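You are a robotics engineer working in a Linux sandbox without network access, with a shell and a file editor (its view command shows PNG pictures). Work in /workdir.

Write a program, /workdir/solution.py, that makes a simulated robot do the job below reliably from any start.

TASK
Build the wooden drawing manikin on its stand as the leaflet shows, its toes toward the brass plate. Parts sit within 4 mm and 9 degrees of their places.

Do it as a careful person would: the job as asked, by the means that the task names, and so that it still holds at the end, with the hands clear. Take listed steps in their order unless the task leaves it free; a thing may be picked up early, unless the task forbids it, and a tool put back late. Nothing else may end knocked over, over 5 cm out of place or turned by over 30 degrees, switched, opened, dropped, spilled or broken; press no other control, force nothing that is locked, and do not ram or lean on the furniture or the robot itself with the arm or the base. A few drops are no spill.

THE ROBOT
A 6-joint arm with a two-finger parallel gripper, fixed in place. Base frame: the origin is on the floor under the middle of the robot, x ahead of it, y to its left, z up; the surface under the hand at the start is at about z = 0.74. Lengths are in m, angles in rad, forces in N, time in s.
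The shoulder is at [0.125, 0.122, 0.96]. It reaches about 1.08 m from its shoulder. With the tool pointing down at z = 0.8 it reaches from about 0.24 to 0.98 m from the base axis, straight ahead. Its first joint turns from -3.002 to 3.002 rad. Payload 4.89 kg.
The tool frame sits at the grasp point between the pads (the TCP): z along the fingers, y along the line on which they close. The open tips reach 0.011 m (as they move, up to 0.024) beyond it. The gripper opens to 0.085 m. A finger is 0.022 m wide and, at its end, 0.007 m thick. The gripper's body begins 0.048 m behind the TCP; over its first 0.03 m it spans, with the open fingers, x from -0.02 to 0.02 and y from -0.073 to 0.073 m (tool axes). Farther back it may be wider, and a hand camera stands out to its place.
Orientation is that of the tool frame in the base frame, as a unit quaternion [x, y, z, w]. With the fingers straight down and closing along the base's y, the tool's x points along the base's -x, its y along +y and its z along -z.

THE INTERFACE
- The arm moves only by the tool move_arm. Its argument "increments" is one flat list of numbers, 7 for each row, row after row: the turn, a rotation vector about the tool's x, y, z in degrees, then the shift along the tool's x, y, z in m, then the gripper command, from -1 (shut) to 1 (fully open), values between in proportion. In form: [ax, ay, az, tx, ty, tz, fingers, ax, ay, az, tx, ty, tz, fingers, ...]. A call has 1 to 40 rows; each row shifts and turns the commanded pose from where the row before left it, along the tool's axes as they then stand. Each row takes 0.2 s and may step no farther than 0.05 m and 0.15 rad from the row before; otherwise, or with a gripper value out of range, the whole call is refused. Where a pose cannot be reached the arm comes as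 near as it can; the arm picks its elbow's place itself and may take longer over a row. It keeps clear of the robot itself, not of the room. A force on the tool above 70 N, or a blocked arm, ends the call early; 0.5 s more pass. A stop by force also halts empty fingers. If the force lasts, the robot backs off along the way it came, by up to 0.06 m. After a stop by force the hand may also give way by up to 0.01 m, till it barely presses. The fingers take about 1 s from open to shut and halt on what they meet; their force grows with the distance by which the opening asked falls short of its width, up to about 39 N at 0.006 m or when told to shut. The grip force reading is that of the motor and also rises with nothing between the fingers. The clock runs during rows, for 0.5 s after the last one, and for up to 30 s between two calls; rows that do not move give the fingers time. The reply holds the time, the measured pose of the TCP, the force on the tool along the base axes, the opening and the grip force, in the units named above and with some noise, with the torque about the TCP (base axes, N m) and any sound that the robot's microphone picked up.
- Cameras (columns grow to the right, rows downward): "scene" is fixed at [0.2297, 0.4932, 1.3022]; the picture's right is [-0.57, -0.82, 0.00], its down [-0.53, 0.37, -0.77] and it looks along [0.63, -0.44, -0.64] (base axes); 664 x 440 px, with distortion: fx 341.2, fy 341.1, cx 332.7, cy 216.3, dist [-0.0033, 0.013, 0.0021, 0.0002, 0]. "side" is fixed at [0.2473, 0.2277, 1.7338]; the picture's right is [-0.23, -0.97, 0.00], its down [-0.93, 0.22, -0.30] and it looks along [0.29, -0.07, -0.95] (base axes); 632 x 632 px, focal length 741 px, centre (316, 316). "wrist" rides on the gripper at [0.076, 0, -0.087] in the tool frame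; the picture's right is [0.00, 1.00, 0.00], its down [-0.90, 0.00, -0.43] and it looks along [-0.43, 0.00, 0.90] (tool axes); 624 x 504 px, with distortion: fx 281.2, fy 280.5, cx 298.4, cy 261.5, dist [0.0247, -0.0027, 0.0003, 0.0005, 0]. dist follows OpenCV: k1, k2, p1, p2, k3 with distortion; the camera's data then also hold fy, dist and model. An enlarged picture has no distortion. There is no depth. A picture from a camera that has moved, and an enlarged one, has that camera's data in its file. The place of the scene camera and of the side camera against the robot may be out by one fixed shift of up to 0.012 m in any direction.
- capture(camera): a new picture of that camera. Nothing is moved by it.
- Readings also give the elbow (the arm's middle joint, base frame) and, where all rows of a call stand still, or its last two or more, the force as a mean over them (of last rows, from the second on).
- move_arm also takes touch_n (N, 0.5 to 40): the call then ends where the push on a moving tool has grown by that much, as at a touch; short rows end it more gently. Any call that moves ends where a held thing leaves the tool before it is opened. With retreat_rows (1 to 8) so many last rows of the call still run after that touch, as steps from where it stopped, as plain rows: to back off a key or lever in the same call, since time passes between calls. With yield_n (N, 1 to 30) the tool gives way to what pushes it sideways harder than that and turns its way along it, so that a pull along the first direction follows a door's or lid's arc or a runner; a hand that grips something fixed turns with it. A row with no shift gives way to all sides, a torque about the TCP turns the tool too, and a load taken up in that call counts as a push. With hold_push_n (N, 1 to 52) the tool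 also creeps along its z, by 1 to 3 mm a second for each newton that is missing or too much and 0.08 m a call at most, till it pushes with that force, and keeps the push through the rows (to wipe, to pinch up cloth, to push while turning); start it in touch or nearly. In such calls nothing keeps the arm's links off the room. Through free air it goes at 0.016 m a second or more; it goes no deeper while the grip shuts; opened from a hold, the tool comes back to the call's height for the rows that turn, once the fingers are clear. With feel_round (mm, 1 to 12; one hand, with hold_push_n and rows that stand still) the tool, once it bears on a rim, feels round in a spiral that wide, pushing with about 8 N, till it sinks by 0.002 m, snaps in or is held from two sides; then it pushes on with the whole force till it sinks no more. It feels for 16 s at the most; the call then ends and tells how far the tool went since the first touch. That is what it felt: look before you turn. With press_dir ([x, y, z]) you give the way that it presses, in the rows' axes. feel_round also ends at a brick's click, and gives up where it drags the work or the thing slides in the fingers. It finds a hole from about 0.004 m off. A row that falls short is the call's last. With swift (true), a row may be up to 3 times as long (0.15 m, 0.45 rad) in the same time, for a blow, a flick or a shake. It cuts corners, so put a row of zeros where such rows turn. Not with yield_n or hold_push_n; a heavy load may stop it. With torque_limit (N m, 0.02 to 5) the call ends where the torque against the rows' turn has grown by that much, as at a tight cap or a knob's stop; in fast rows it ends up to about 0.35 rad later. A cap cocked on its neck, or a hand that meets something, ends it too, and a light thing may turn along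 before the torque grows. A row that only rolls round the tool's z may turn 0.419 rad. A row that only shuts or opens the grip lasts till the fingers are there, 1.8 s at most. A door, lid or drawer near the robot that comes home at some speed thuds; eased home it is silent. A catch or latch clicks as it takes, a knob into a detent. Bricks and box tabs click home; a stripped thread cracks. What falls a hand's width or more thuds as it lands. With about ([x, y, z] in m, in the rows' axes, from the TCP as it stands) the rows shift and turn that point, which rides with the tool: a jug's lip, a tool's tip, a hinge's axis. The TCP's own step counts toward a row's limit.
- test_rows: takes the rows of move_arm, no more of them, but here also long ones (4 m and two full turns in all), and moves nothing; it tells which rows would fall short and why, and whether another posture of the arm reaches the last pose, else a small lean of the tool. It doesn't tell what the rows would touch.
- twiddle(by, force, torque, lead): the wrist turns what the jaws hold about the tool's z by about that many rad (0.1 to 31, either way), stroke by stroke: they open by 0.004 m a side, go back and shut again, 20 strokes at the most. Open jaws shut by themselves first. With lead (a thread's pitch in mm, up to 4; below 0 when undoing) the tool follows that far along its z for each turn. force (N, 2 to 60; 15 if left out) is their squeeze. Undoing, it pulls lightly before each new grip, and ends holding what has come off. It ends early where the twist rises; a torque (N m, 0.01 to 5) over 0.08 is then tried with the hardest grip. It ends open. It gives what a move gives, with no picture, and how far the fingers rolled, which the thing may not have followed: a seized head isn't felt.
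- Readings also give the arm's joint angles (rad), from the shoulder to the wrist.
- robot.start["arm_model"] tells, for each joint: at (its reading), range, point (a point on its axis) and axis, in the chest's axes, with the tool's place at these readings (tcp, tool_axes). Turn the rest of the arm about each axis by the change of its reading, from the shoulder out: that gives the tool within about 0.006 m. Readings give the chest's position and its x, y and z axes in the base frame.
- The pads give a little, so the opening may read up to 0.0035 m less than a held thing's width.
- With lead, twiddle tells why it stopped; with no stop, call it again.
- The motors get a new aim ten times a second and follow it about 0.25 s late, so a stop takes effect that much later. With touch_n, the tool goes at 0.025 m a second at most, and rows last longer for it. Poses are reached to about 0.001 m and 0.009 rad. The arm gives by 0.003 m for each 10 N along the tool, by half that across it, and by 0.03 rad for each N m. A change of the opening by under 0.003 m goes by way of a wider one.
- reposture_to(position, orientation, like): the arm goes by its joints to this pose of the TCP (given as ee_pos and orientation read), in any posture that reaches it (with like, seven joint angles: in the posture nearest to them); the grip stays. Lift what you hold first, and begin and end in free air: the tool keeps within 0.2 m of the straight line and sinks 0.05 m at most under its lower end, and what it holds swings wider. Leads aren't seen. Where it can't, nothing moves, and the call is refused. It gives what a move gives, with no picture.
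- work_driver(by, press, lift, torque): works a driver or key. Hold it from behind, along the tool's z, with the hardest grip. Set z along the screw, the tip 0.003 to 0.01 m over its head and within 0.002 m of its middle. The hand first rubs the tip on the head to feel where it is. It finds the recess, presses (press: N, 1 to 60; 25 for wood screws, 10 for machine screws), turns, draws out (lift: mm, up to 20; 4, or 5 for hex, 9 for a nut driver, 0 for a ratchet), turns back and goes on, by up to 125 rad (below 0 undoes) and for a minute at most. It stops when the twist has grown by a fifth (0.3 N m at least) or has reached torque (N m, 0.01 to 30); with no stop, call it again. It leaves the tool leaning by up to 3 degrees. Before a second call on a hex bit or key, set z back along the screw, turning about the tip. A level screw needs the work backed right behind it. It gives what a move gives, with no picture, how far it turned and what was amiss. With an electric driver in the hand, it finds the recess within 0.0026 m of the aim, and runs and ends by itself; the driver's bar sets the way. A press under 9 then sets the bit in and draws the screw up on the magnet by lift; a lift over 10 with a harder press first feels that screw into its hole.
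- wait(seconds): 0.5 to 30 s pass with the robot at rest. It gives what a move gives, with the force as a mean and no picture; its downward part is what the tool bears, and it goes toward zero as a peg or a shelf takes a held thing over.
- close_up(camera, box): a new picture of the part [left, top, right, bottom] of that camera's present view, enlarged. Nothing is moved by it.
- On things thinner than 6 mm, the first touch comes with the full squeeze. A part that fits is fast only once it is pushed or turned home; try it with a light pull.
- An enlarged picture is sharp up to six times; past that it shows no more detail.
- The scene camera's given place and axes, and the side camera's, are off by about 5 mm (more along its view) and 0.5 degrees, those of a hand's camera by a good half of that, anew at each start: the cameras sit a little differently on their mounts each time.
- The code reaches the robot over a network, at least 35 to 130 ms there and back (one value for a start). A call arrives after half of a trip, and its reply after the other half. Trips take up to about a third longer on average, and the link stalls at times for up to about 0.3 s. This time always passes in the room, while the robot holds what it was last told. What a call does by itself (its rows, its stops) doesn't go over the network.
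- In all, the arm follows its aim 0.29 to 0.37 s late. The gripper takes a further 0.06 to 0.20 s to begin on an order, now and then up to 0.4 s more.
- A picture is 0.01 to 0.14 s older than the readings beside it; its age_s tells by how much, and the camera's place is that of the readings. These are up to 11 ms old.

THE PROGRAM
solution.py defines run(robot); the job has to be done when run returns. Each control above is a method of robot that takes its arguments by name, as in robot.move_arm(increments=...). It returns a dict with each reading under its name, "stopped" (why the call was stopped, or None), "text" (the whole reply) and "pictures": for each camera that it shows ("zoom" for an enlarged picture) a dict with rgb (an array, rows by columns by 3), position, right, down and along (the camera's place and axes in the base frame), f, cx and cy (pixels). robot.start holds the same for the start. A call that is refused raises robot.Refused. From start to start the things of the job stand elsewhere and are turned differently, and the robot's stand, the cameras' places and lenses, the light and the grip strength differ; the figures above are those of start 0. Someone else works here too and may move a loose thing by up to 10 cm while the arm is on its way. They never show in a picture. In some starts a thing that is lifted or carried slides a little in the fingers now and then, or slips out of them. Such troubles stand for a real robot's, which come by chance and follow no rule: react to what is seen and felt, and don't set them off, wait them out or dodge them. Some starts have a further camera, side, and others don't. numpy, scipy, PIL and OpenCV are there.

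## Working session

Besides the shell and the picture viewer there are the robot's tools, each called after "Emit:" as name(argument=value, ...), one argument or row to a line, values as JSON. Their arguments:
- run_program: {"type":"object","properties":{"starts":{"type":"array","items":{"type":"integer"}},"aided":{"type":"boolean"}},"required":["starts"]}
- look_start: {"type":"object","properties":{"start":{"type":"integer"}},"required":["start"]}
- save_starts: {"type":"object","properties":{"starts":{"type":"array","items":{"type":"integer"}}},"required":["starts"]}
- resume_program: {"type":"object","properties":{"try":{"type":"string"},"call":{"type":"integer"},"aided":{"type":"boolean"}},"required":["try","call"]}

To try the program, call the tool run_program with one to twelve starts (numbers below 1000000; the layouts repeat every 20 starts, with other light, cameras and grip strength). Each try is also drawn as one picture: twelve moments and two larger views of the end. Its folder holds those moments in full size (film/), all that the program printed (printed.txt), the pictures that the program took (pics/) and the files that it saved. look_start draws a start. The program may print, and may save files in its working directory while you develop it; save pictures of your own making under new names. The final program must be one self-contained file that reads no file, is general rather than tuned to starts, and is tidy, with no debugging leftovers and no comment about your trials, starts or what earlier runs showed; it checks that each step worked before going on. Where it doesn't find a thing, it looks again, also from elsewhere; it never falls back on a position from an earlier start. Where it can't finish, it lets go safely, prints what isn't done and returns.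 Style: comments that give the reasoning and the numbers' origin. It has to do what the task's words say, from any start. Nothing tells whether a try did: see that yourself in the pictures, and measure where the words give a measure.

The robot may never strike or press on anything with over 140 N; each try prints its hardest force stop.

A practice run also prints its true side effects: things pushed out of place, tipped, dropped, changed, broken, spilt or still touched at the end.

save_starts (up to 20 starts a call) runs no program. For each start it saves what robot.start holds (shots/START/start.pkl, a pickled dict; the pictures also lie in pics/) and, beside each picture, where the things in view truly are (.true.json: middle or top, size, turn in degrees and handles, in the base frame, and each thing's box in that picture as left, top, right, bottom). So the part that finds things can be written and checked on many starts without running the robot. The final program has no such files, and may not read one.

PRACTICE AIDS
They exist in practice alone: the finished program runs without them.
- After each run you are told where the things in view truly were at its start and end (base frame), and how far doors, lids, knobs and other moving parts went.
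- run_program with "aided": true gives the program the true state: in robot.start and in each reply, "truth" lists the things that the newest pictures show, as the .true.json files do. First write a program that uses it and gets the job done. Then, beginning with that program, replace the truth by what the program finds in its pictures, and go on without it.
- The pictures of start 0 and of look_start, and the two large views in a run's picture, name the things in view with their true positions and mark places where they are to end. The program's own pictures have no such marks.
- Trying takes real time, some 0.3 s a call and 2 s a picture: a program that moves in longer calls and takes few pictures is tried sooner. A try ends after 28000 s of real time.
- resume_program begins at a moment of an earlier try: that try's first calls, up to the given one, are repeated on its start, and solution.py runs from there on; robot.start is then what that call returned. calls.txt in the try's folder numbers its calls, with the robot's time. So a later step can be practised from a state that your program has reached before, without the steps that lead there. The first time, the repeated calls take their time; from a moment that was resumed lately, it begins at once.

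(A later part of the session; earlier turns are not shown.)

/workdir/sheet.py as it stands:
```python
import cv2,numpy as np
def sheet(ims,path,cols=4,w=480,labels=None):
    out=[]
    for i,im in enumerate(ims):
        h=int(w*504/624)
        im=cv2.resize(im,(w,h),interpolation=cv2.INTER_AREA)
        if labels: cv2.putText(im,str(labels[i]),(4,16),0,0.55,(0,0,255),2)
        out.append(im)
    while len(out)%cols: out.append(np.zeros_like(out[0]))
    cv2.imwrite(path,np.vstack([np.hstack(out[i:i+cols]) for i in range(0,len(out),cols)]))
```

```bash
cd /workdir; cat dev/dbg.py dev/exp1.py dev/env.py dev/sub.py dev/lg.sh dev/ov.py dev/dry.py; ls runs; ls runs/*013* | head -50; du -sh runs
```

```text
import pickle,time,sys,traceback
np.set_printoptions(precision=2,suppress=True,linewidth=200)
LOG=open('log.txt','w',buffering=1); T0=time.time(); NP=[0]; NC=[0]; TRUE={}; LASTV=[None]; RECN=[0,None]
def log(*a): print(f'[{time.time()-T0:.0f} #{NC[0]}]',*a,file=LOG)
def rec(d):
    if RECN[1] is None or RECN[1].tell()>3e7: RECN[0]+=1; RECN[1]=open(f'fits{RECN[0]}.pkl','wb')
    pickle.dump(d,RECN[1]); RECN[1].flush()
def overlay(view,mount,things,others=(),scale=1):
    im=view.rgb[...,::-1].copy()
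    at=outline(view,view.tool@mount,posed(things),posed(others),4)[1]
    for u in at: cv2.circle(im,(int(round(u[0])),int(round(u[1]))),1,(255,0,0),-1)
    return im
def save(name,im):
    NP[0]+=1; cv2.imwrite(f'ov_{NP[0]:03d}_{name.replace(" ","_")}.jpg',im,[1,80])
def d6(T): return np.r_[T[:3,3],np.degrees(rotvec(T))]
def packv(v): return dict(rgb=cv2.imencode('.jpg',v.rgb,[1,97,cv2.IMWRITE_JPEG_SAMPLING_FACTOR,cv2.IMWRITE_JPEG_SAMPLING_FACTOR_444])[1],f=v.f,cx=v.centre[0]+.5,cy=v.centre[1]+.5,tool=v.tool,gap=v.gap)
_fit=Lookout.fit; PEND=[]
def terr(self,t):
    """true middle less mine"""
    tr=getattr(self.arm.robot,'truth_',None)
    if not tr: return []
    c=[np.array(o['centre'])*1000-t.middle for o in tr if t.kind in o['name'] and 'centre' in o]
    return ['T',np.round(min(c,key=np.linalg.norm),1)] if c else ['T?']
def flush():
    if not PEND: return
    P=PEND[:]; PEND.clear(); self,who,f,th,oth,views,freedom,doubt,k,mount=max(P,key=lambda p:p[2].match*min(1,p[2].points/60))
    now=[Thing(a,f.change@b) for a,b in th]; others=[Thing(*o) for o in oth]
    save(who+'_'+th[0][0],overlay(views[-1 if who=='identify' else 0],f.mount,now,others))
    log(f'fit{NP[0]}',who,th[0][0],d6(inverse(f.pivot)@f.change@f.pivot),'match %.2f'%f.match,*(['worst %.2f'%f.worst] if len(views)>1 else []),f.points,*([] if who=='stand_has_moved' else terr(self,now[0])),*([d6(inverse(mount)@f.mount)] if k.get('mount_freedom') else []),*(['of',np.array([p[2].match for p in P])[:12]] if len(P)>1 else []))
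    rec(dict(n=NP[0],who=who,things=th,others=oth,views=[packv(v) for v in views],mount=mount,pivot=f.pivot,freedom=freedom,doubt=doubt,k=k))
def fit_dbg(self,things,views,freedom,doubt,pivot=None,**k):
    fr=sys._getframe(1); fr=fr.f_back if fr.f_code.co_name=='refit' else fr; who=fr.f_code.co_name
    if PEND and (PEND[0][5][0] is not views[0] or PEND[0][1]!=who): flush()
    f=_fit(self,things,views,freedom,doubt,pivot,**k)
    PEND.append((self,who,f,[(t.kind,t.pose) for t in things],[(t.kind,t.pose) for t in self.room.things if t not in things],views,freedom,doubt,k,self.arm.mount))
    if who not in('identify',): flush()
    return f
Lookout.fit=fit_dbg
KNOWN={'stopped','text','time_s','ee_pos','orientation','force','ft_torque','finger_gap','finger_force','joint angles','elbow','chest position','chest axes','pictures','truth','mean force',"joints allow a turn about the tool's z of"}
class Spy:
    def __init__(s,r): s.r=r; s.start=r.start; s.Refused=r.Refused; s.job=None; s.end=None; s.truth_=None
    def __getattr__(s,n):
        def call(**k):
            flush(); r=getattr(s.r,n)(**k); NC[0]+=1; s.last=r
            if r.get('truth'): s.truth_=r['truth']
            odd={a[:60]:str(b)[:80] for a,b in r.items() if a not in KNOWN and not a.startswith('stopped in row')}
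            if 'ee_pos' in r:
                who=sys._getframe(1); names=[]
                while who and len(names)<5: names.append(who.f_code.co_name); who=who.f_back
                j=s.job; P=frame(Rotation.from_quat(r['orientation']).as_matrix(),np.array(r['ee_pos'])*1000)
                stop=r['stopped'] and ('TOUCH' if 'as much as' in r['stopped'] else 'STOP '+r['stopped'][:200])
                if 'insert' in names and s.end is not None and j.load:
                    Rz=s.job.room.stand.pose[:3,:3]
                    log('      ',names[1],Rz.T@((P@j.load.grip)[:3,3]-s.end[:3,3]),'F',Rz.T@r.get('mean force',r['force']),stop or '',odd or '')
                elif stop or odd or names[1]=='fingers': log('      ' if not(stop or odd) else '  !',*names[1:4],'gap',round(r['finger_gap']*1000,1),'F',r['force'],'z',r['ee_pos'][2],stop or '',odd or '')
            return r
        return call
_init=Lookout.__init__
def init_dbg(self,robot):
    spy=Spy(robot); _init(self,spy); spy.job=self; JOB[0]=self
Lookout.__init__=init_dbg
def wrap(cls,name,before=None,after=None):
    f=getattr(cls,name)
    def g(self,*a,**k):
        if before: before(self,*a,**k)
        try: r=f(self,*a,**k)
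        except (Trouble,Hopeless) as e:
            flush()
            if not getattr(e,'logged',0): log('TROUBLE in',name,':',e); e.logged=1
            raise
        flush()
        if after: after(self,r,*a,**k)
        return r
    g.__code__=g.__code__.replace(co_name='_'); setattr(cls,name,g)
def state(self): return dict(things=[(t.kind,t.pose) for t in self.room.things],mount=self.arm.mount,cast=self.arm.cast,table=self.room.table,seats=[self.room.things.index(s.part) if s.part else None for s in self.seats],missing=self.missing,call=NC[0])
STATES=[]
def b_step(s,seat):
    STATES.append(state(s)); pickle.dump(STATES,open('states.pkl','wb')); log('=====',seat.kind)
def b_ins(s,end,*a): s.arm.robot.end=end; s.n0=NC[0]
wrap(Job,'insert',b_ins,lambda s,r,end,*a:log('insert ->',r,'calls',NC[0]-s.n0,s.room.stand.pose[:3,:3].T@((s.arm.pose@s.load.grip)[:3,3]-end[:3,3])))
wrap(Job,'step',b_step)
wrap(Job,'pick',lambda s,t,g,*a:log('pick',t.kind,np.round(t.middle),'lean',round(lean_of(t.pose)),'grip cost',round(g.cost),'w',g.width,'pitch',round(lean_of(g.tool@about('x',180))),'site in tool',moved(inverse(g.tool),t.shape.mass_centre)))
_slide=Likeness.slide; _lk=Likeness.__init__; JOB=[None]
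def lk(self,view,mount,shape,grip): _lk(self,view,mount,shape,grip); self.view=view; self.grip=grip
Likeness.__init__=lk
def slide(self,view):
    m=_slide(self,view); j=JOB[0]; t=j.load.thing; t.pose=view.tool@j.load.grip; e0=terr(j,t)
    if m is not None: t.pose=view.tool@m@j.load.grip
    im=view.rgb[...,::-1].copy()
    for u in view.pixels(moved(inverse(self.mount)@(np.eye(4) if m is None else m),self.points)): cv2.circle(im,(int(u[0]),int(u[1])),1,(255,0,0),-1)
    save('slide_'+t.kind,im); sc=self.agreement(view,sharp_edges(view),0.4,np.array([np.eye(4),np.eye(4) if m is None else m]))
    log(f'fit{NP[0]}','held' if m is None else 'SLID',t.kind,sc,'gap %.1f'%view.gap,*e0,*([] if m is None else ['by',t.middle-moved(view.tool@j.load.grip,t.shape.middle),'swing %.1f'%d6(m)[4],*terr(j,t)]))
    rec(dict(n=NP[0],who='slide',things=[(t.kind,view.tool@self.grip)],others=[],views=[packv(self.view),packv(view)],mount=self.mount,grip=self.grip,err=e0))
    return m
Likeness.slide=slide
def b_id(s,*a): s.n1=len(s.room.things)
wrap(Lookout,'identify',b_id,lambda s,r,v,p:log('identify',np.round(p[:2]),'->',*((s.room.things[-1].kind,np.round(s.room.things[-1].middle,1),round(yaw_of(s.room.things[-1].pose)),'lean',round(lean_of(s.room.things[-1].pose))) if len(s.room.things)>s.n1 else ['none'])))
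wrap(Lookout,'scan',lambda s,spot,turn=0:log('scan',np.round(spot[:2]),turn,'missing',len(s.missing)))
wrap(Lookout,'forget',lambda s,t:log('FORGET',t.kind,np.round(t.middle)))
wrap(Lookout,'find_scene',None,lambda s,r:log('scene stand',s.room.stand.middle,round(yaw_of(s.room.stand.pose)),'leaflet',moved(s.room.leaflet.pose,(0,97,0))[:2],round(yaw_of(s.room.leaflet.pose)),'rack',s.room.rack and s.room.rack.middle,'cast',s.arm.cast))
wrap(Lookout,'measure_stand',lambda s,**k:log('MEASURE STAND'),lambda s,r,**k:log('stand',s.room.stand.middle,round(yaw_of(s.room.stand.pose),1),'table',round(s.room.table,2)))
wrap(Job,'set_down',lambda s,e:log('SET DOWN',np.round(e[:3,3]),round(lean_of(e))))
wrap(Job,'unload',lambda s,seat:log('UNLOAD gap',round(s.arm.gap,1),np.round(s.arm.pose[:3,3])))
wrap(Job,'measure_arms',None,lambda s,r:log('arms',*[f"{t.kind} {np.round(moved(inverse(s.room.stand.pose),t.pose[:3,3])[:2],1)} {wrapped(yaw_of(t.pose)-yaw_of(s.room.stand.pose),180):.1f}" for t in s.room.built if t.kind in('chest','upper arm','forearm')]))
wrap(Job,'inspect',lambda s:log('===== inspect'),lambda s,r:log('amiss',[q.kind for q in r]))
def run(robot):
    try: Job(robot).build()
    except (Trouble,Hopeless) as e: print('trouble',e)
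import glob,pickle,time,sys
sys.path.insert(0,'/workdir')
for f in sorted(glob.glob('/workdir/src/[a-y]_*.py')): exec(compile(open(f).read(),f,'exec'))
from sheet import sheet
np.set_printoptions(precision=2,suppress=True,linewidth=170)
def overlay(view,mount,things,others=(),scale=1):
    im=view.rgb[...,::-1].copy()
    if scale!=1: im=cv2.resize(im,None,fx=scale,fy=scale,interpolation=cv2.INTER_CUBIC)
    at=outline(view,view.tool@mount,posed(things),posed(others),4)[1]
    for u in (at+.5)*scale-.5: cv2.circle(im,(int(round(u[0])),int(round(u[1]))),1,(255,0,0),-1)
    return im
def d6(T): return np.r_[T[:3,3],np.degrees(rotvec(T))]
def unpack(v): return View(dict(v,rgb=cv2.imdecode(v['rgb'],1)),v['tool'],v['gap'])
def records(d):
    import io; out={}; f=io.BytesIO(b"".join(open(p,"rb").read() for p in sorted(glob.glob(d+"/fits*.pkl"))))
    while True:
        try: r=pickle.load(f)
        except Exception: break
        r['views']=[unpack(v) for v in r['views']]; r['things']=[Thing(*t) for t in r['things']]; r['others']=[Thing(*t) for t in r['others']]; out[r['n']]=r
    return out
def sub(path,a,b,n=1):
    s=open(path).read(); assert a in s,(path,a); open(path,'w').write(s.replace(a,b,n))
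def between(path,a,b,new):
    s=open(path).read(); i=s.index(a); k=s.index(b,i) if b else len(s); open(path,'w').write(s[:i]+new+s[k:])
#!/bin/bash
# usage: lg.sh RUN [from-line-regex] ; coarse log
grep -v "^\[[0-9]* #[0-9]*\]        " $1/log.txt | sed -n "/${2:-.}/,\$p" | sed 's/  */ /g; s/\[ /[/g' | cut -c1-${3:-170}
import sys,glob,cv2,os
sys.path.insert(0,'/workdir')
from sheet import sheet
d=sys.argv[1]; fs=sorted(glob.glob(d+'/ov_*.jpg'))
sel=sys.argv[2] if len(sys.argv)>2 else ''
if sel and sel[0].isdigit():
    idx=[]
    for p in sel.split(','):
        a=p.split('-'); idx+=range(int(a[0]),int(a[-1])+1)
    fs=[f for f in fs if int(os.path.basename(f).split('_')[1]) in idx]
elif sel: fs=[f for f in fs if any(s in f for s in sel.split(','))]
cols=int(sys.argv[3]) if len(sys.argv)>3 else 4
sheet([cv2.imread(f) for f in fs],'/workdir/pics/a.png',cols,min(624,1600//cols),[os.path.basename(f)[3:-4] for f in fs])
exec(open('/workdir/dev/env.py').read()); exec(open('/workdir/dev/truthy.py').read())
from tr import truth
for s in map(int,sys.argv[1:]):
    class R: start=pickle.load(open(f'/workdir/shots/{s}/start.pkl','rb'))
    j=Job(R); room=j.room; arm=j.arm; t0=time.time()
    room.things=[t for t in things_of(truth(s))]
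    room.stand,room.rack=[next(t for t in room.things if t.kind==k) for k in('stand','rack')]
    if not any(t.kind=='leaflet' for t in room.things):
        a=unit((room.rack.middle-room.stand.middle)*(1,1,0)); b=bearing_of(a)+180+20
        room.things.append(Thing('leaflet',upright(room.stand.pose[:3,3],b)@shift(200,260,0)))
    room.leaflet=min([t for t in room.things if t.kind=='leaflet'],key=lambda t:np.linalg.norm(t.middle-room.stand.middle))
    room.built=[room.stand]; j.missing=[]
    rows=[0]; hi=[]
    def follow(p):
        rows[0]+=len(p)+4.5; arm.aim=arm.pose=p[-1]
        if j.load: hi.append(max(q[2,3] for q in p)-740)
    arm.follow=follow; arm.picture=lambda box=None:np.linalg.norm((arm.pose@arm.mount)[:3,3]-room.stand.pose[:3,3]); j.load_has_slid=lambda:False; j.stand_has_moved=lambda:False
    def fingers(o): arm.gap=o
    arm.fingers=fingers
    arm.aim=arm.pose=about('z',15)@shift(540,0,1130)@pointing(180,0)
    out=[s,np.round(j.view_stand()[::2]).astype(int)]
    out.append(''.join('.x'[not j.look_down_on(p,t)] for t in (0,-60) for p in j.spots()))
    bad=[]
    for t in j.loose:
        j.look_down_on(t.middle)
        if not j.side_view(np.r_[t.middle[:2],760],np.array([0,0,1.])): bad.append('side '+t.kind)
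    r0=rows[0]
    for seat in j.seats:
        for _ in range(3):
            try:
                if seat.parent:
                    j.fit=lambda *a,**k:type('F',(),dict(match=0)); a0=arm.aim; j.measure_arms()
                    if arm.aim is a0: bad.append('arms')
                parts=[t for t in j.loose if t.kind==seat.kind]
                plans=[(p,t) for t in parts if (p:=j.best_grip(t,j.ends_of(seat)))]; direct=bool(plans)
                plans=plans or [(p,t) for t in parts if (p:=j.halfway(t,seat))]
                if not plans: bad.append('NOPLAN '+seat.kind); t=parts[0]; t.pose=j.place_of(seat); seat.part=t; room.built.append(t); break
                (c,g,end),t=min(plans,key=lambda p:p[0][0])
                if c>90: bad.append(f'{t.kind} cost {c:.0f}')
                j.reach(lambda:j.over(t,g),g.width+SLACK)
                arm.aim=arm.pose=shift(0,0,16)@t.pose@g.tool; arm.gap=g.width; j.load=Load(t,inverse(g.tool),g.width)
                if direct:
                    j.insert=lambda e,*a:setattr(arm,'aim',e@inverse(j.load.grip)) or setattr(arm,'pose',arm.aim) or True
                    j.place(seat); seat.part=t; room.built.append(t); break
                bad.append('half '+t.kind)
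                j.reach(lambda:shift(0,0,25)@end@g.tool); arm.aim=arm.pose=end@g.tool; j.let_go(end)
            except Trouble as e:
                bad.append(f'{seat.kind}: {e}'); j.load=None; t.pose=j.place_of(seat); seat.part=t; room.built.append(t); arm.aim=arm.pose=about('z',15)@shift(540,0,1130)@pointing(180,0); break
    print(*out,bad,'views',len(j.view_built(room.built[1:],(-40,40))),'move s',round(r0*.2),round((rows[0]-r0)*.2),'carry top',round(np.median(hi)),round(max(hi)),'cpu',round(time.time()-t0),flush=True)
008_start2
011_start1
011_start10
011_start13
011_start18
011_start4
011_start7
012_start0
012_start13
012_start4
013_start0
013_start12
013_start16
013_start3
013_start4
013_start6
runs/013_start0:
calls.txt
film
film.png
fits1.pkl
log.txt
ov_001_measure_stand_stand.jpg
ov_002_scan_rack.jpg
ov_003_identify_shin.jpg
ov_004_identify_thigh.jpg
ov_005_identify_thigh.jpg
ov_006_identify_chest.jpg
ov_007_identify_forearm.jpg
ov_008_identify_forearm.jpg
ov_009_identify_shin.jpg
ov_010_identify_waist_ball.jpg
ov_011_identify_head.jpg
ov_012_identify_upper_arm.jpg
ov_013_identify_foot.jpg
ov_014_identify_upper_arm.jpg
ov_015_identify_foot.jpg
ov_016_identify_pelvis.jpg
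ov_017_pick_foot.jpg
ov_018_slide_foot.jpg
ov_019_stand_has_moved_stand.jpg
ov_020_slide_foot.jpg
ov_021_stand_has_moved_stand.jpg
ov_022_is_home_foot.jpg
ov_023_stand_has_moved_stand.jpg
ov_024_pick_foot.jpg
ov_025_slide_foot.jpg
ov_026_stand_has_moved_stand.jpg
ov_027_slide_foot.jpg
ov_028_stand_has_moved_stand.jpg
ov_029_is_home_foot.jpg
ov_030_pick_shin.jpg
ov_031_slide_shin.jpg
ov_032_stand_has_moved_stand.jpg
ov_033_slide_shin.jpg
ov_034_stand_has_moved_stand.jpg
ov_035_is_home_shin.jpg
ov_036_stand_has_moved_stand.jpg
ov_037_pick_shin.jpg
ov_038_slide_shin.jpg
ov_039_stand_has_moved_stand.jpg
ov_040_slide_shin.jpg
ov_041_stand_has_moved_stand.jpg
ov_042_is_home_shin.jpg
ov_043_pick_thigh.jpg
ov_044_slide_thigh.jpg
835M	runs
```

View /workdir/start0/pics/000_scene.png

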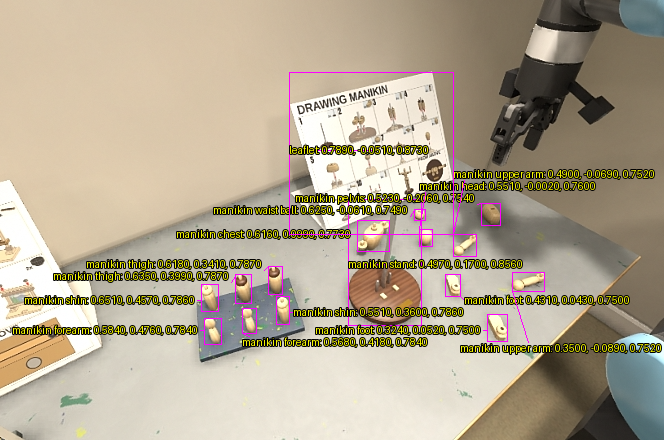

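```bash
cd /workdir; dev/lg.sh runs/013_start3 "===== foot" 200 | grep -v "identify\|fit.*stand_has" | head -50; echo; dev/lg.sh runs/013_start6 "===== foot" 200 | grep -v "identify\|fit.*stand_has" | head -30
```

```text
[87 #34] ===== foot
[87 #34] scan [546. -173.] 0 missing 14
[96 #37] fit2 scan rack [5.58 2.29 -0. 0. 0. 0.06] match 0.99 worst 0.99 244 T?
[176 #67] scan [412. -376.] 0 missing 4
[210 #82] pick foot [688. -58. 750.] lean 0 grip cost 13 w 46.7 pitch 30 site in tool [6.9 2.31 17.95]
[220 #86] fit17 pick foot [0.26 -0.5 -0.02 0. 0. -0.37] match 0.79 299 T [-0.1 0.2 0.2]
[251 #93] fit18 held foot [0.69 0.69] gap 46.8 T [-0.6 0.1 0.4]
[262 #96] fit20 held foot [0.55 0.55] gap 46.8 T [-0.4 -0. 0.4]
[278 #99] insert -> True calls 2 [0.34 0.26 0.05]
[282 #102] fit22 is_home foot [-0.07 0.29 -0.42 -0.09 0.79 0.12] match 0.95 166 T [0. 0. 0.6]
[282 #102] ===== foot
[284 #102] pick foot [336. -166. 750.] lean 0 grip cost 0 w 46.7 pitch 0 site in tool [-0. -2.31 16.44]
[292 #106] fit23 pick foot [0.28 -0.52 -0.01 0. 0. 0.26] match 0.98 248 T [0.3 0.4 0.1]
[305 #111] SET DOWN [301. -298. 740.] 0
[314 #113] fit24 held foot [0.81 0.81] gap 47.0 T [-0.4 0.6 -0.3]
[327 #116] fit26 held foot [0.81 0.81] gap 47.0 T [-0.3 0.1 0.3]
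[339 #118] ! feel set_down _ gap 47.0 F [-0.4, 0.0, -0.1] z 0.7628 TOUCH 
[344 #121] fit28 set_down foot [0.03 -0.17 -0.01 0. 0. -0.38] match 0.99 296 T [-0.2 0.7 0.2]
[344 #121] ===== foot
[345 #121] pick foot [311. -292. 750.] lean 0 grip cost 13 w 46.7 pitch 30 site in tool [6.9 -2.31 17.95]
[353 #125] ! follow reach pick gap 56.8 F [-0.2, -0.4, -0.7] z 0.8532 {'out of reach, approached as far as the arm can': "row 5 (row 5: the arm would meet the robot's body; short by 0.009 m and 0.0 ra
[353 #125] TROUBLE in pick : the arm did not arrive (out of reach, approached as far as the arm can)
[353 #125] ===== foot
[353 #125] pick foot [311. -292. 750.] lean 0 grip cost 13 w 46.7 pitch 30 site in tool [6.9 -2.31 17.95]
[358 #129] ! follow reach pick gap 56.8 F [-0.8, 0.5, 0.0] z 0.8576 {'out of reach, approached as far as the arm can': "row 5 (row 5: the arm would meet the robot's body; short by 0.015 m and 0.0 rad)
[358 #129] TROUBLE in pick : the arm did not arrive (out of reach, approached as far as the arm can)
[358 #129] ===== foot
[359 #129] pick foot [311. -292. 750.] lean 0 grip cost 13 w 46.7 pitch 30 site in tool [6.9 -2.31 17.95]
[365 #133] ! follow reach pick gap 56.8 F [-0.2, 0.3, 1.1] z 0.8577 {'out of reach, approached as far as the arm can': "row 5 (row 5: the arm would meet the robot's body; short by 0.015 m and 0.0 rad)
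[365 #133] TROUBLE in pick : the arm did not arrive (out of reach, approached as far as the arm can)
[365 #133] ===== foot
[366 #133] pick foot [311. -292. 750.] lean 0 grip cost 13 w 46.7 pitch 30 site in tool [6.9 -2.31 17.95]
[371 #137] ! follow reach pick gap 56.8 F [0.1, 0.3, 0.3] z 0.8603 {'out of reach, approached as far as the arm can': "row 5 (row 5: the arm would meet the robot's body; short by 0.015 m and 0.0 rad)"
[371 #137] TROUBLE in pick : the arm did not arrive (out of reach, approached as far as the arm can)
[371 #137] ===== foot
[372 #137] pick foot [311. -292. 750.] lean 0 grip cost 13 w 46.7 pitch 30 site in tool [6.9 -2.31 17.95]
[378 #141] ! follow reach pick gap 56.8 F [0.7, 0.0, -0.7] z 0.8544 {'out of reach, approached as far as the arm can': "row 5 (row 5: the arm would meet the robot's body; short by 0.01 m and 0.0 rad)"
[378 #141] TROUBLE in pick : the arm did not arrive (out of reach, approached as far as the arm can)
[378 #141] ===== foot
[378 #141] pick foot [311. -292. 750.] lean 0 grip cost 13 w 46.7 pitch 30 site in tool [6.9 -2.31 17.95]
[384 #145] ! follow reach pick gap 56.8 F [0.2, -0.4, 0.1] z 0.8602 {'out of reach, approached as far as the arm can': "row 5 (row 5: the arm would meet the robot's body; short by 0.016 m and 0.0 rad)
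[384 #145] TROUBLE in pick : the arm did not arrive (out of reach, approached as far as the arm can)
[384 #145] ===== foot
[385 #145] pick foot [311. -292. 750.] lean 0 grip cost 13 w 46.7 pitch 30 site in tool [6.9 -2.31 17.95]
[391 #149] ! follow reach pick gap 56.8 F [0.7, -0.6, -0.4] z 0.8556 {'out of reach, approached as far as the arm can': "row 5 (row 5: the arm would meet the robot's body; short by 0.012 m and 0.0 rad
[391 #149] TROUBLE in pick : the arm did not arrive (out of reach, approached as far as the arm can)
[391 #149] ===== foot
[391 #149] pick foot [311. -292. 750.] lean 0 grip cost 13 w 46.7 pitch 30 site in tool [6.9 -2.31 17.95]
[397 #153] ! follow reach pick gap 56.8 F [-0.2, -0.2, 0.4] z 0.8595 {'out of reach, approached as far as the arm can': "row 5 (row 5: the arm would meet the robot's body; short by 0.013 m and 0.0 rad
[397 #153] TROUBLE in pick : the arm did not arrive (out of reach, approached as far as the arm can)

[87 #31] ===== foot
[87 #31] scan [734. -149.] 0 missing 14
[96 #34] fit2 scan rack [6.11 -0.14 0. 0. 0. -0.04] match 0.97 worst 0.97 245 T?
[168 #61] scan [571. -248.] 0 missing 5
[204 #76] scan [385. -444.] 0 missing 1
[215 #81] scan [311. -319.] 0 missing 1
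[230 #90] pick foot [631. 40. 750.] lean 0 grip cost 13 w 46.7 pitch 30 site in tool [6.9 2.31 17.95]
[240 #94] fit17 pick foot [-0.18 0.31 -0.02 0. 0. -0.14] match 0.97 301 T [0.6 -0.8 0.1]
[268 #101] fit18 held foot [0.69 0.69] gap 46.5 T [-0.2 -0.4 0.2]
[278 #104] fit20 held foot [0.68 0.68] gap 46.5 T [-0.3 -0.7 0.5]
[305 #113] insert -> True calls 8 [0.72 -0.24 -0.26]
[309 #116] fit22 is_home foot [0.58 -0.17 -0.28 -0.07 2.03 0.23] match 0.91 263 T [-0.6 -0.8 0.3]
[309 #116] ===== foot
[312 #116] TROUBLE in step : the foot can't be gripped as it seems to lie
[312 #116] FORGET foot [611. -245. 750.]
[312 #116] ===== foot
[312 #116] scan [611. -245.] 0 missing 1
[335 #123] TROUBLE in step : the foot can't be gripped as it seems to lie
[335 #123] FORGET foot [611. -245. 750.]
[335 #123] ===== foot
[335 #123] scan [611. -245.] 0 missing 1
[356 #129] TROUBLE in step : the foot can't be gripped as it seems to lie
[356 #129] FORGET foot [611. -245. 750.]
[356 #129] ===== foot
[356 #129] scan [611. -245.] 0 missing 1
[375 #135] TROUBLE in step : the foot can't be gripped as it seems to lie
[375 #135] FORGET foot [611. -245. 750.]
[375 #135] ===== foot
[375 #135] scan [611. -245.] 0 missing 1
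[394 #141] TROUBLE in step : the foot can't be gripped as it seems to lie
```

```bash
cd /workdir; sed -n '/===== upper arm/,$p' runs/013_start0/log.txt | sed 's/  */ /g; s/\[ /[/g' | cut -c1-170 | head -120
```

```text
[888 #288] ===== upper arm
[893 #290] fit76 measure_arms chest [0.33 0.2 -0.03 -0.01 0.01 -0.23] match 0.99 126 T [0.4 -0.3 -0.4]
[893 #290] arms chest [-0.3 -0.2] -0.2
[894 #290] pick upper arm [490. -69. 752.] lean 0 grip cost 0 w 15 pitch 0 site in tool [2.77 -0. 18.25]
[898 #292] fingers reach pick gap 23.3 F [0.0, -0.6, 0.4] z 0.9149 
[900 #293] fit77 stand_has_moved stand [0. 0. 0. 0. 0. 0.] match 0.00 0
[903 #295] fit78 pick upper arm [-0.07 0.45 -0. 0. 0. -0.06] match 0.97 194 T [-0.3 -0.4 -0.2]
[910 #298] fingers pick _ gap 14.8 F [-1.1, 0.3, 0.6] z 0.7664 
[921 #302] fit79 held upper arm [0.72 0.72] gap 14.8 T [-0.1 -0.4 -0.1]
[923 #303] fit80 stand_has_moved stand [-0.01 4.58 0. 0. 0. 0.49] match 0.84 32
[928 #305] fit81 held upper arm [0.65 0.65] gap 14.8 T [0. -0.1 0.2]
[930 #306] fit82 stand_has_moved stand [0.1 0.56 -0.01 0. 0. 0.06] match 0.98 190
[933 #307] feel [-0.71 1.17 11.7 ] F [-0.06 0.08 -0.17] 
[941 #308] feel [0.49 1.23 -1.2 ] F [1. -0.13 1.5 ] TOUCH 
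[941 #308] insert -> True calls 2 [0.49 1.23 -1.2 ]
[944 #309] fingers let_go place gap 24.3 F [0.7, -0.4, -0.7] z 1.0033 
[947 #311] fit83 is_home upper arm [-0.36 -0.9 -0.73 -0.38 2.84 0.43] match 0.98 170 T [-0.3 -0. 0.7]
[947 #311] ===== upper arm
[951 #313] fit84 measure_arms chest [0.13 -0.08 -0.01 0.01 0.03 0.6 ] match 0.99 96 T [0.3 -0.5 -0.4]
[951 #313] fit85 measure_arms upper arm [-1.37 -0.71 -0.01 -0.01 0.02 0.31] match 0.88 68 T [-0.3 -1.6 -1.2]
[951 #313] arms chest [-0.5 -0.1] 0.4 upper arm [40.8 0.2] 0.1
[952 #313] pick upper arm [350. -89. 752.] lean 0 grip cost 0 w 15 pitch 0 site in tool [2.77 -0. 18.25]
[956 #315] fingers reach pick gap 24.3 F [-0.6, -0.8, 0.1] z 1.0189 
[958 #316] fit86 stand_has_moved stand [0. 0. 0. 0. 0. 0.] match 0.00 0
[961 #318] fit87 pick upper arm [0.04 0.23 0. 0. 0. -0.14] match 0.95 195 T [-0.2 -0.2 -0.2]
[967 #321] fingers pick _ gap 15.1 F [-0.3, -0.1, -0.9] z 0.7662 
[991 #325] fit88 held upper arm [0.68 0.68] gap 15.1 T [0.3 -0.2 -0.3]
[994 #326] fit89 stand_has_moved stand [-0.12 -0.46 0. 0. 0. 0.1 ] match 0.95 176
[999 #328] fit90 held upper arm [0.68 0.68] gap 15.1 T [0.5 -0.1 0.4]
[1001 #329] fit91 stand_has_moved stand [-0.13 -0.69 -0. 0. 0. -0.15] match 0.95 182
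[1005 #330] feel [0.78 0.18 12.59] F [0.04 -0. -0.41] 
[1014 #331] feel [0.18 0. -1.41] F [-1.19 -0.15 2.45] TOUCH 
[1014 #331] insert -> True calls 2 [0.18 0. -1.41]
[1018 #332] fingers let_go place gap 24.2 F [0.4, 0.5, 0.6] z 1.0028 
[1021 #334] fit92 is_home upper arm [-0.5 -0.16 -0.14 -0.03 2.41 -0.02] match 0.93 187 T [-0.2 0. 0. ]
[1021 #334] ===== forearm
[1026 #336] fit93 measure_arms chest [-0.55 -0.04 0. 0. -0.04 -0.01] match 0.85 59 T [0.2 0.1 -0.4]
[1026 #336] fit94 measure_arms upper arm [1.33 0.2 0. -0. 0. 0.26] match 0.98 62 T [0.4 -0.3 -1.2]
[1026 #336] fit95 measure_arms upper arm [-0.87 -0.17 -0.02 -0.01 0.02 -0.09] match 0.96 68 T [-0.3 0.9 -1.1]
[1026 #336] arms chest [0.1 -0.1] 0.4 upper arm [42.1 0.4] 0.3 upper arm [-41.4 -0.2] 0.3
[1029 #336] pick forearm [584. 476. 784.] lean 0 grip cost 2 w 14.9 pitch 10 site in tool [-0.83 0. 1.28]
[1036 #338] fingers reach pick gap 24.2 F [0.0, -0.2, 0.2] z 0.8571 
[1038 #339] fit96 pick forearm [-0.09 -0.82 0. 0. 0. 0.3 ] match 0.95 157 T [0.2 0.9 -0.4]
[1043 #342] fingers pick _ gap 14.4 F [0.9, -0.7, 0.1] z 0.7808 
[1062 #346] fit97 held forearm [0.59 0.59] gap 14.4 T [-0.4 1.3 0.1]
[1065 #347] fit98 stand_has_moved stand [0. 0. 0. 0. 0. 0.] match 0.00 0
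[1070 #349] fit99 held forearm [0.58 0.58] gap 14.4 T [-0.4 0.9 0.2]
[1073 #350] fit100 stand_has_moved stand [0.12 0.46 -0.01 0. 0. -0.12] match 0.91 192
[1075 #351] feel [0.66 -0.08 12.3 ] F [-0.09 0.01 -0.36] 
[1085 #352] feel [2.11 -0.07 0.71] F [2.17 -0.97 0.6 ] TOUCH 
[1085 #352] insert -> True calls 2 [2.11 -0.07 0.71]
[1091 #353] fingers let_go place gap 23.4 F [-0.2, 0.0, -0.6] z 1.0221 
[1094 #355] fit101 is_home forearm [1.99 0.3 -1.41 1.18 -2.83 -2.65] match 0.94 149 T [-0. -1.3 -1.5]
[1094 #355] ===== forearm
[1098 #357] fit102 measure_arms chest [0.34 -0.16 -0. 0. 0.02 -0.32] match 0.94 53 T [0.1 -0.3 -0.4]
[1099 #357] fit103 measure_arms upper arm [-1.2 -0.08 -0. -0.09 -0.01 0.5 ] match 0.82 83 T [0.3 -1.5 -1.2]
[1099 #357] fit104 measure_arms upper arm [0.68 -0.24 0. 0. 0.01 -0.33] match 1.00 70 T [-0.6 0.2 -1.1]
[1099 #357] arms chest [-0.2 0.1] 0.0 upper arm [40.9 0.3] 0.8 upper arm [-42.1 0. ] -0.1 forearm [95. 1.] 0.8
[1100 #357] pick forearm [567. 418. 784.] lean 0 grip cost 2 w 14.9 pitch 10 site in tool [0.83 0. 1.28]
[1107 #359] fingers reach pick gap 23.4 F [-0.8, 0.2, -0.3] z 0.9627 
[1108 #360] fit105 stand_has_moved stand [0. 0. 0. 0. 0. 0.] match 0.00 0
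[1111 #362] fit106 pick forearm [0.13 0.03 -0. 0. 0. -0.65] match 0.95 152 T [0.5 -0.2 -0.4]
[1117 #365] fingers pick _ gap 14.3 F [0.2, 0.3, -0.7] z 0.7794 
[1130 #369] fit107 held forearm [0.67 0.67] gap 14.3 T [0.1 0.5 -0.2]
[1132 #370] fit108 stand_has_moved stand [0.42 -1.26 -0. 0. 0. -1.28] match 0.96 83
[1137 #372] fit109 held forearm [0.64 0.64] gap 14.3 T [-0.1 0.3 0. ]
[1140 #373] fit110 stand_has_moved stand [0.2 -0.26 -0. 0. 0. 0.3 ] match 0.94 200
[1143 #374] feel [0.14 0.99 13.31] F [-0.17 0.07 0.2 ] 
[1153 #375] feel [-0.52 0.37 2.2 ] F [-0.98 0.63 0.7 ] TOUCH 
[1161 #376] insert [-0.52 0.37 2.2 ] F [-0.96 0.12 0.83] 
[1169 #377] insert [-0.52 0.37 2.2 ] F [-1.02 -0.57 1.2 ] 
[1184 #378] feel [-0.88 0.93 -3.09] F [-3.32 -0.03 2.06] 
[1184 #378] insert -> True calls 5 [-0.88 0.93 -3.09]
[1195 #379] fingers let_go place gap 23.7 F [0.0, 0.2, 0.0] z 1.0164 
[1200 #381] fit111 is_home forearm [-0.78 -1.61 5.99 2.4 -1.54 -3.53] match 0.24 132 T [-3.6 -6.5 -3.8]
[1211 #385] fit112 is_home forearm [-2.04 1.47 -3.36 5.33 -1.09 1.06] match 0.27 worst 0.23 214 T [-2.3 -5.5 5.6]
[1211 #385] fit113 is_home forearm [-2.38 0.45 -0.88 4.14 1.93 -2.94] match 0.23 worst 0.22 249 T [-2.6 -6.8 -6.9]
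[1211 #385] fit114 is_home forearm [-2.52 0.57 -1.1 1.73 2.07 0.82] match 0.18 worst 0.14 230 T [-1.1 -6.7 -1.7]
[1211 #385] fit115 is_home forearm [-2.38 0.45 -0.88 4.14 1.93 -2.94] match 0.23 worst 0.22 249 T [-2.6 -6.8 -6.9]
[1211 #385] TROUBLE in step : the forearm did not stay on
[1211 #385] FORGET forearm [501. 265. 1035.]
[1211 #385] ===== forearm
[1211 #385] scan [501. 265.] 0 missing 1
[1216 #387] fingers scan _ gap 84.7 F [0.7, 0.0, 0.0] z 1.1326 
[1220 #390] identify [581. 231.] -> none
[1220 #390] scan [561. 265.] 70 missing 1
[1227 #394] identify [437. 307.] -> none
[1227 #394] scan [479. 151.] 0 missing 1
[1234 #399] identify [630. -71.] -> none
[1234 #399] identify [608. 407.] -> none
[1234 #399] scan [622. 213.] 0 missing 1
[1238 #402] scan [494. 420.] 0 missing 1
[1243 #405] fit116 scan rack [1. 0.54 -0. 0. 0. 0.03] match 0.98 worst 0.97 202 T?
[1243 #405] scan [342. 208.] 0 missing 1
[1249 #409] identify [362. -27.] -> none
[1249 #409] scan [357. 478.] 0 missing 1
[1254 #412] scan [639. 512.] 0 missing 1
[1258 #415] fit117 scan rack [-0.77 0.15 0. 0. 0. 0.05] match 1.00 worst 1.00 193 T?
[1262 #419] identify [792. 732.] -> none
[1262 #419] identify [786. 641.] -> none
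[1262 #419] identify [721. 735.] -> none
[1262 #419] identify [598. 793.] -> none
[1262 #419] scan [606. -87.] 0 missing 1
[1269 #422] scan [326. -71.] 0 missing 1
[1269 #422] scan [464. -119.] 0 missing 1
[1272 #425] scan [480. 722.] 0 missing 1
[1283 #431] identify [601. 802.] -> none
[1283 #431] identify [617. 789.] -> none
[1283 #431] identify [334. 848.] -> none
[1283 #431] scan [423. -307.] 0 missing 1
[1294 #437] identify [511. -601.] -> none
[1294 #437] identify [410. -601.] -> none
[1294 #437] identify [625. -364.] -> none
[1294 #437] scan [534. 460.] -60 missing 1
[1300 #440] fit118 scan rack [0.29 -0.39 0. 0. 0. -0.06] match 1.00 worst 1.00 228 T?
[1301 #441] identify [767. 639.] -> none
[1301 #441] scan [519. 191.] -60 missing 1
[1305 #444] scan [504. -79.] -60 missing 1
[1310 #447] scan [366. -31.] -60 missing 1
[1316 #452] identify [408. -232.] -> none
```

```bash
cd /workdir; ls pics | head -80; ls runs/013_start0/film | head -20; tail -5 runs/013_start0/calls.txt | cut -c1-250; grep -c . runs/013_start0/calls.txt
```

```text
a.png
all_scene.png
b.png
00_0s.png
01_30s.png
02_71s.png
03_110s.png
04_137s.png
05_201s.png
06_260s.png
07_370s.png
08_465s.png
09_581s.png
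10_802s.png
11_883s.png
527 882.7 s close_up
528 883.0 s close_up
529 883.1 s close_up
530 883.2 s close_up
531 883.2 s close_up
531
```

```bash
cd /workdir; python3 dev/ov.py runs/013_start0 100,101,109,110,111,112 3
```

```text
(no output)
```

View /workdir/pics/a.png

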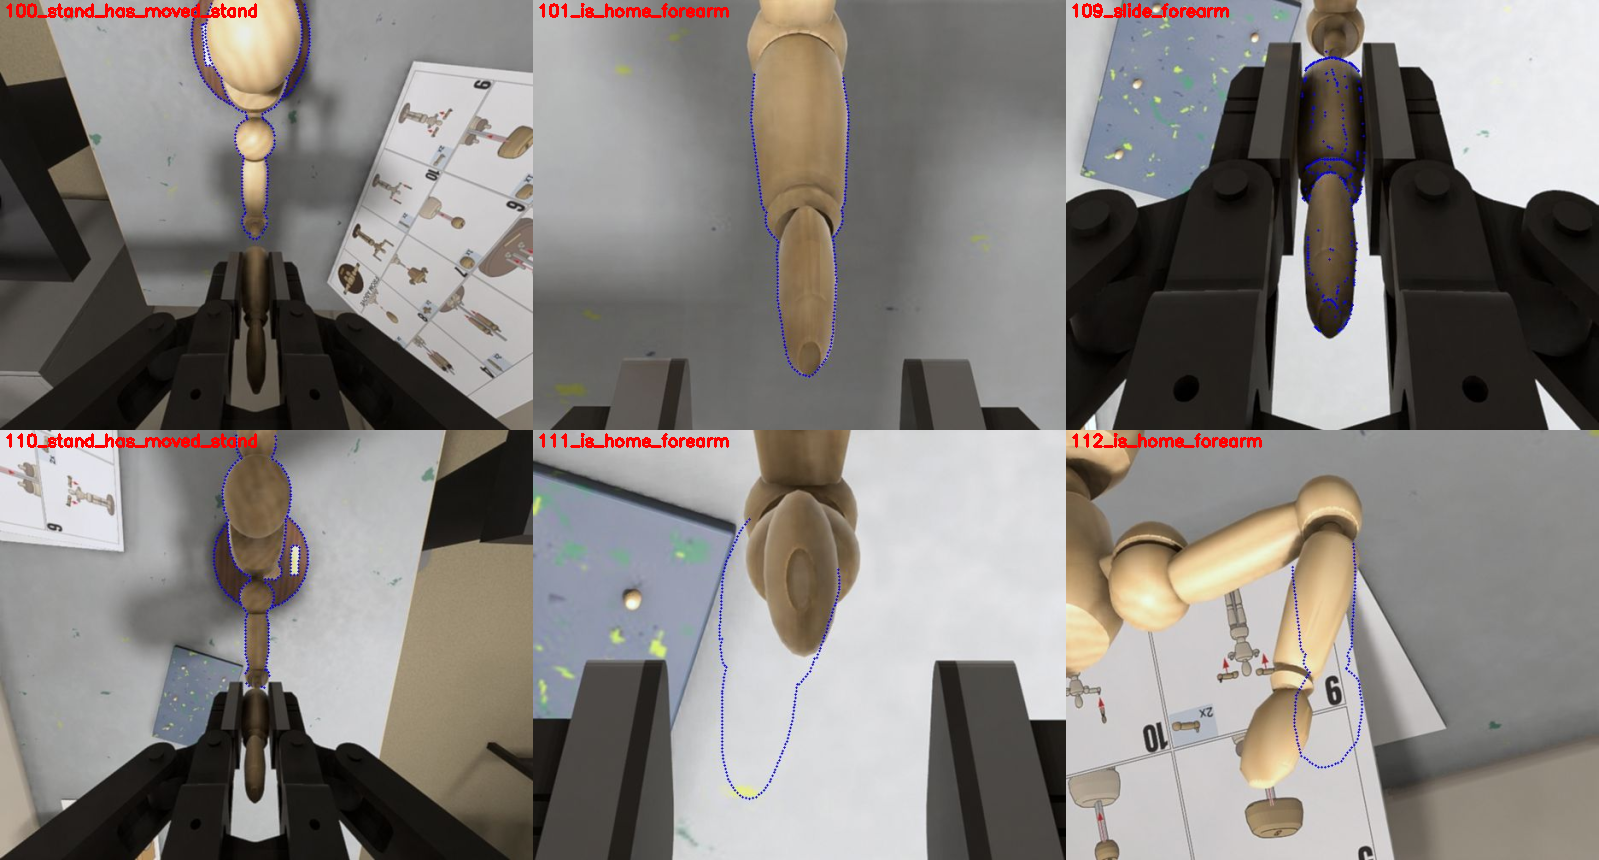

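```bash
cd /workdir; grep -H "left the tool\|SLID" runs/*/log.txt | sed 's/  */ /g' | cut -c1-220; for d in runs/01[123]*; do echo $d picks $(grep -c "\] pick " $d/log.txt); done; sed -n '/===== upper arm/,$p' runs/013_start12/log.txt | sed 's/  */ /g; s/\[ /[/g' | cut -c1-150 | head -24
```

```text
runs/013_start12/log.txt:[418 #143] fit32 SLID foot [0.59 0.89] gap 46.6 T [-1.2 1.3 -4.4] by [-1.01 0.84 -4.28] swing -1.0 T [-0.2 0.4 -0.1]
runs/013_start12/log.txt:[936 #316] fit76 SLID pelvis [0.38 0.84] gap 31.9 T [ 0.8 -0.5 -0.5] by [ 0.56 -0.48 -0.04] swing 4.5 T [ 0.2 0. -0.4]
runs/013_start16/log.txt:[529 #194] ! follow reach place gap 0.0 F [-0.5, -0.9, -0.2] z 1.0561 STOP stopped in row 13: the held thing left the tool; the commanded pose is now the measured one {'heard': 'thud, thud'}
runs/013_start16/log.txt:[529 #194] TROUBLE in step : the arm did not arrive (stopped in row 13: the held thing left the tool; the commanded pose is now the measured one)
runs/011_start1 picks
runs/011_start10 picks
runs/011_start13 picks
runs/011_start18 picks
runs/011_start4 picks
runs/011_start7 picks
runs/012_start0 picks 6
runs/012_start13 picks 13
runs/012_start4 picks 1
runs/013_start0 picks 14
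runs/013_start12 picks 12
runs/013_start16 picks 3
runs/013_start3 picks 13
runs/013_start4 picks 15
runs/013_start6 picks 1
[1187 #402] ===== upper arm
[1191 #404] fit95 measure_arms chest [0.32 -0.2 -0.01 0.02 0.01 0.06] match 0.95 116 T [-0.1 0.7 -0.7]
[1191 #404] arms chest [0.3 -0.2] 0.1
[1192 #404] pick upper arm [292. -258. 752.] lean 0 grip cost 0 w 15 pitch 0 site in tool [-2.77 -0. 18.25]
[1197 #406] fingers reach pick gap 23.6 F [0.2, -0.3, -0.5] z 1.0185 
[1200 #408] fit96 pick upper arm [0.44 -0.04 0.01 0. 0. -0.06] match 0.97 191 T [0. -0.4 -0.4]
[1207 #411] fingers pick _ gap 14.8 F [0.0, 0.4, -0.8] z 0.7657 
[1224 #415] fit97 held upper arm [0.41 0.41] gap 14.8 T [-1. -1.3 -0.9]
[1228 #416] fit98 stand_has_moved stand [0.52 -0.88 0. 0. 0. -0.23] match 0.96 23
[1234 #418] fit99 held upper arm [0.42 0.42] gap 14.8 T [-1.3 -1.9 -1.4]
[1238 #419] fit100 stand_has_moved stand [0.09 -0.49 -0. 0. 0. -0.29] match 0.94 93
[1240 #420] feel [0.54 -0.04 12.82] F [0.18 -0.18 -0.26] 
[1247 #421] feel [0.33 -0.1 10.52] F [0.09 0.21 -0.3 ] TOUCH 
[1252 #422] insert [0.33 -0.1 10.52] F [0.34 -0.21 0.23] 
[1259 #423] feel [0.22 -0.54 10.09] F [0.21 -1.01 0.7 ] TOUCH 
[1264 #424] insert [0.09 -0.43 10.12] F [0.3 -0.37 1.5 ] 
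[1269 #425] follow [0.17 0.55 12.32] F [-0.26 0.07 0. ] 
[1269 #425] insert -> False calls 6 [0.17 0.55 12.32]
[1273 #427] fit101 held upper arm [0.4 0.4] gap 14.8 T [-2.1 -1.5 -1.1]
[1276 #428] fit102 stand_has_moved stand [0.2 -0.4 -0. 0. 0. -0.22] match 0.93 92
[1278 #429] feel [-0.1 -0.26 12.25] F [0.31 0.12 -0.26] 
[1283 #430] feel [-0.34 -0.6 10.15] F [0.62 -0.26 1.4 ] TOUCH 
[1287 #431] insert [-0.41 -0.52 10.15] F [0.07 -0.61 0.99] 
[1294 #432] feel [-0.46 -0.3 9.65] F [1.2 -0.94 2. ] TOUCH grep: runs/011_start1/log.txt: No such file or directory
grep: runs/011_start10/log.txt: No such file or directory
grep: runs/011_start13/log.txt: No such file or directory
grep: runs/011_start18/log.txt: No such file or directory
grep: runs/011_start4/log.txt: No such file or directory
grep: runs/011_start7/log.txt: No such file or directory
```

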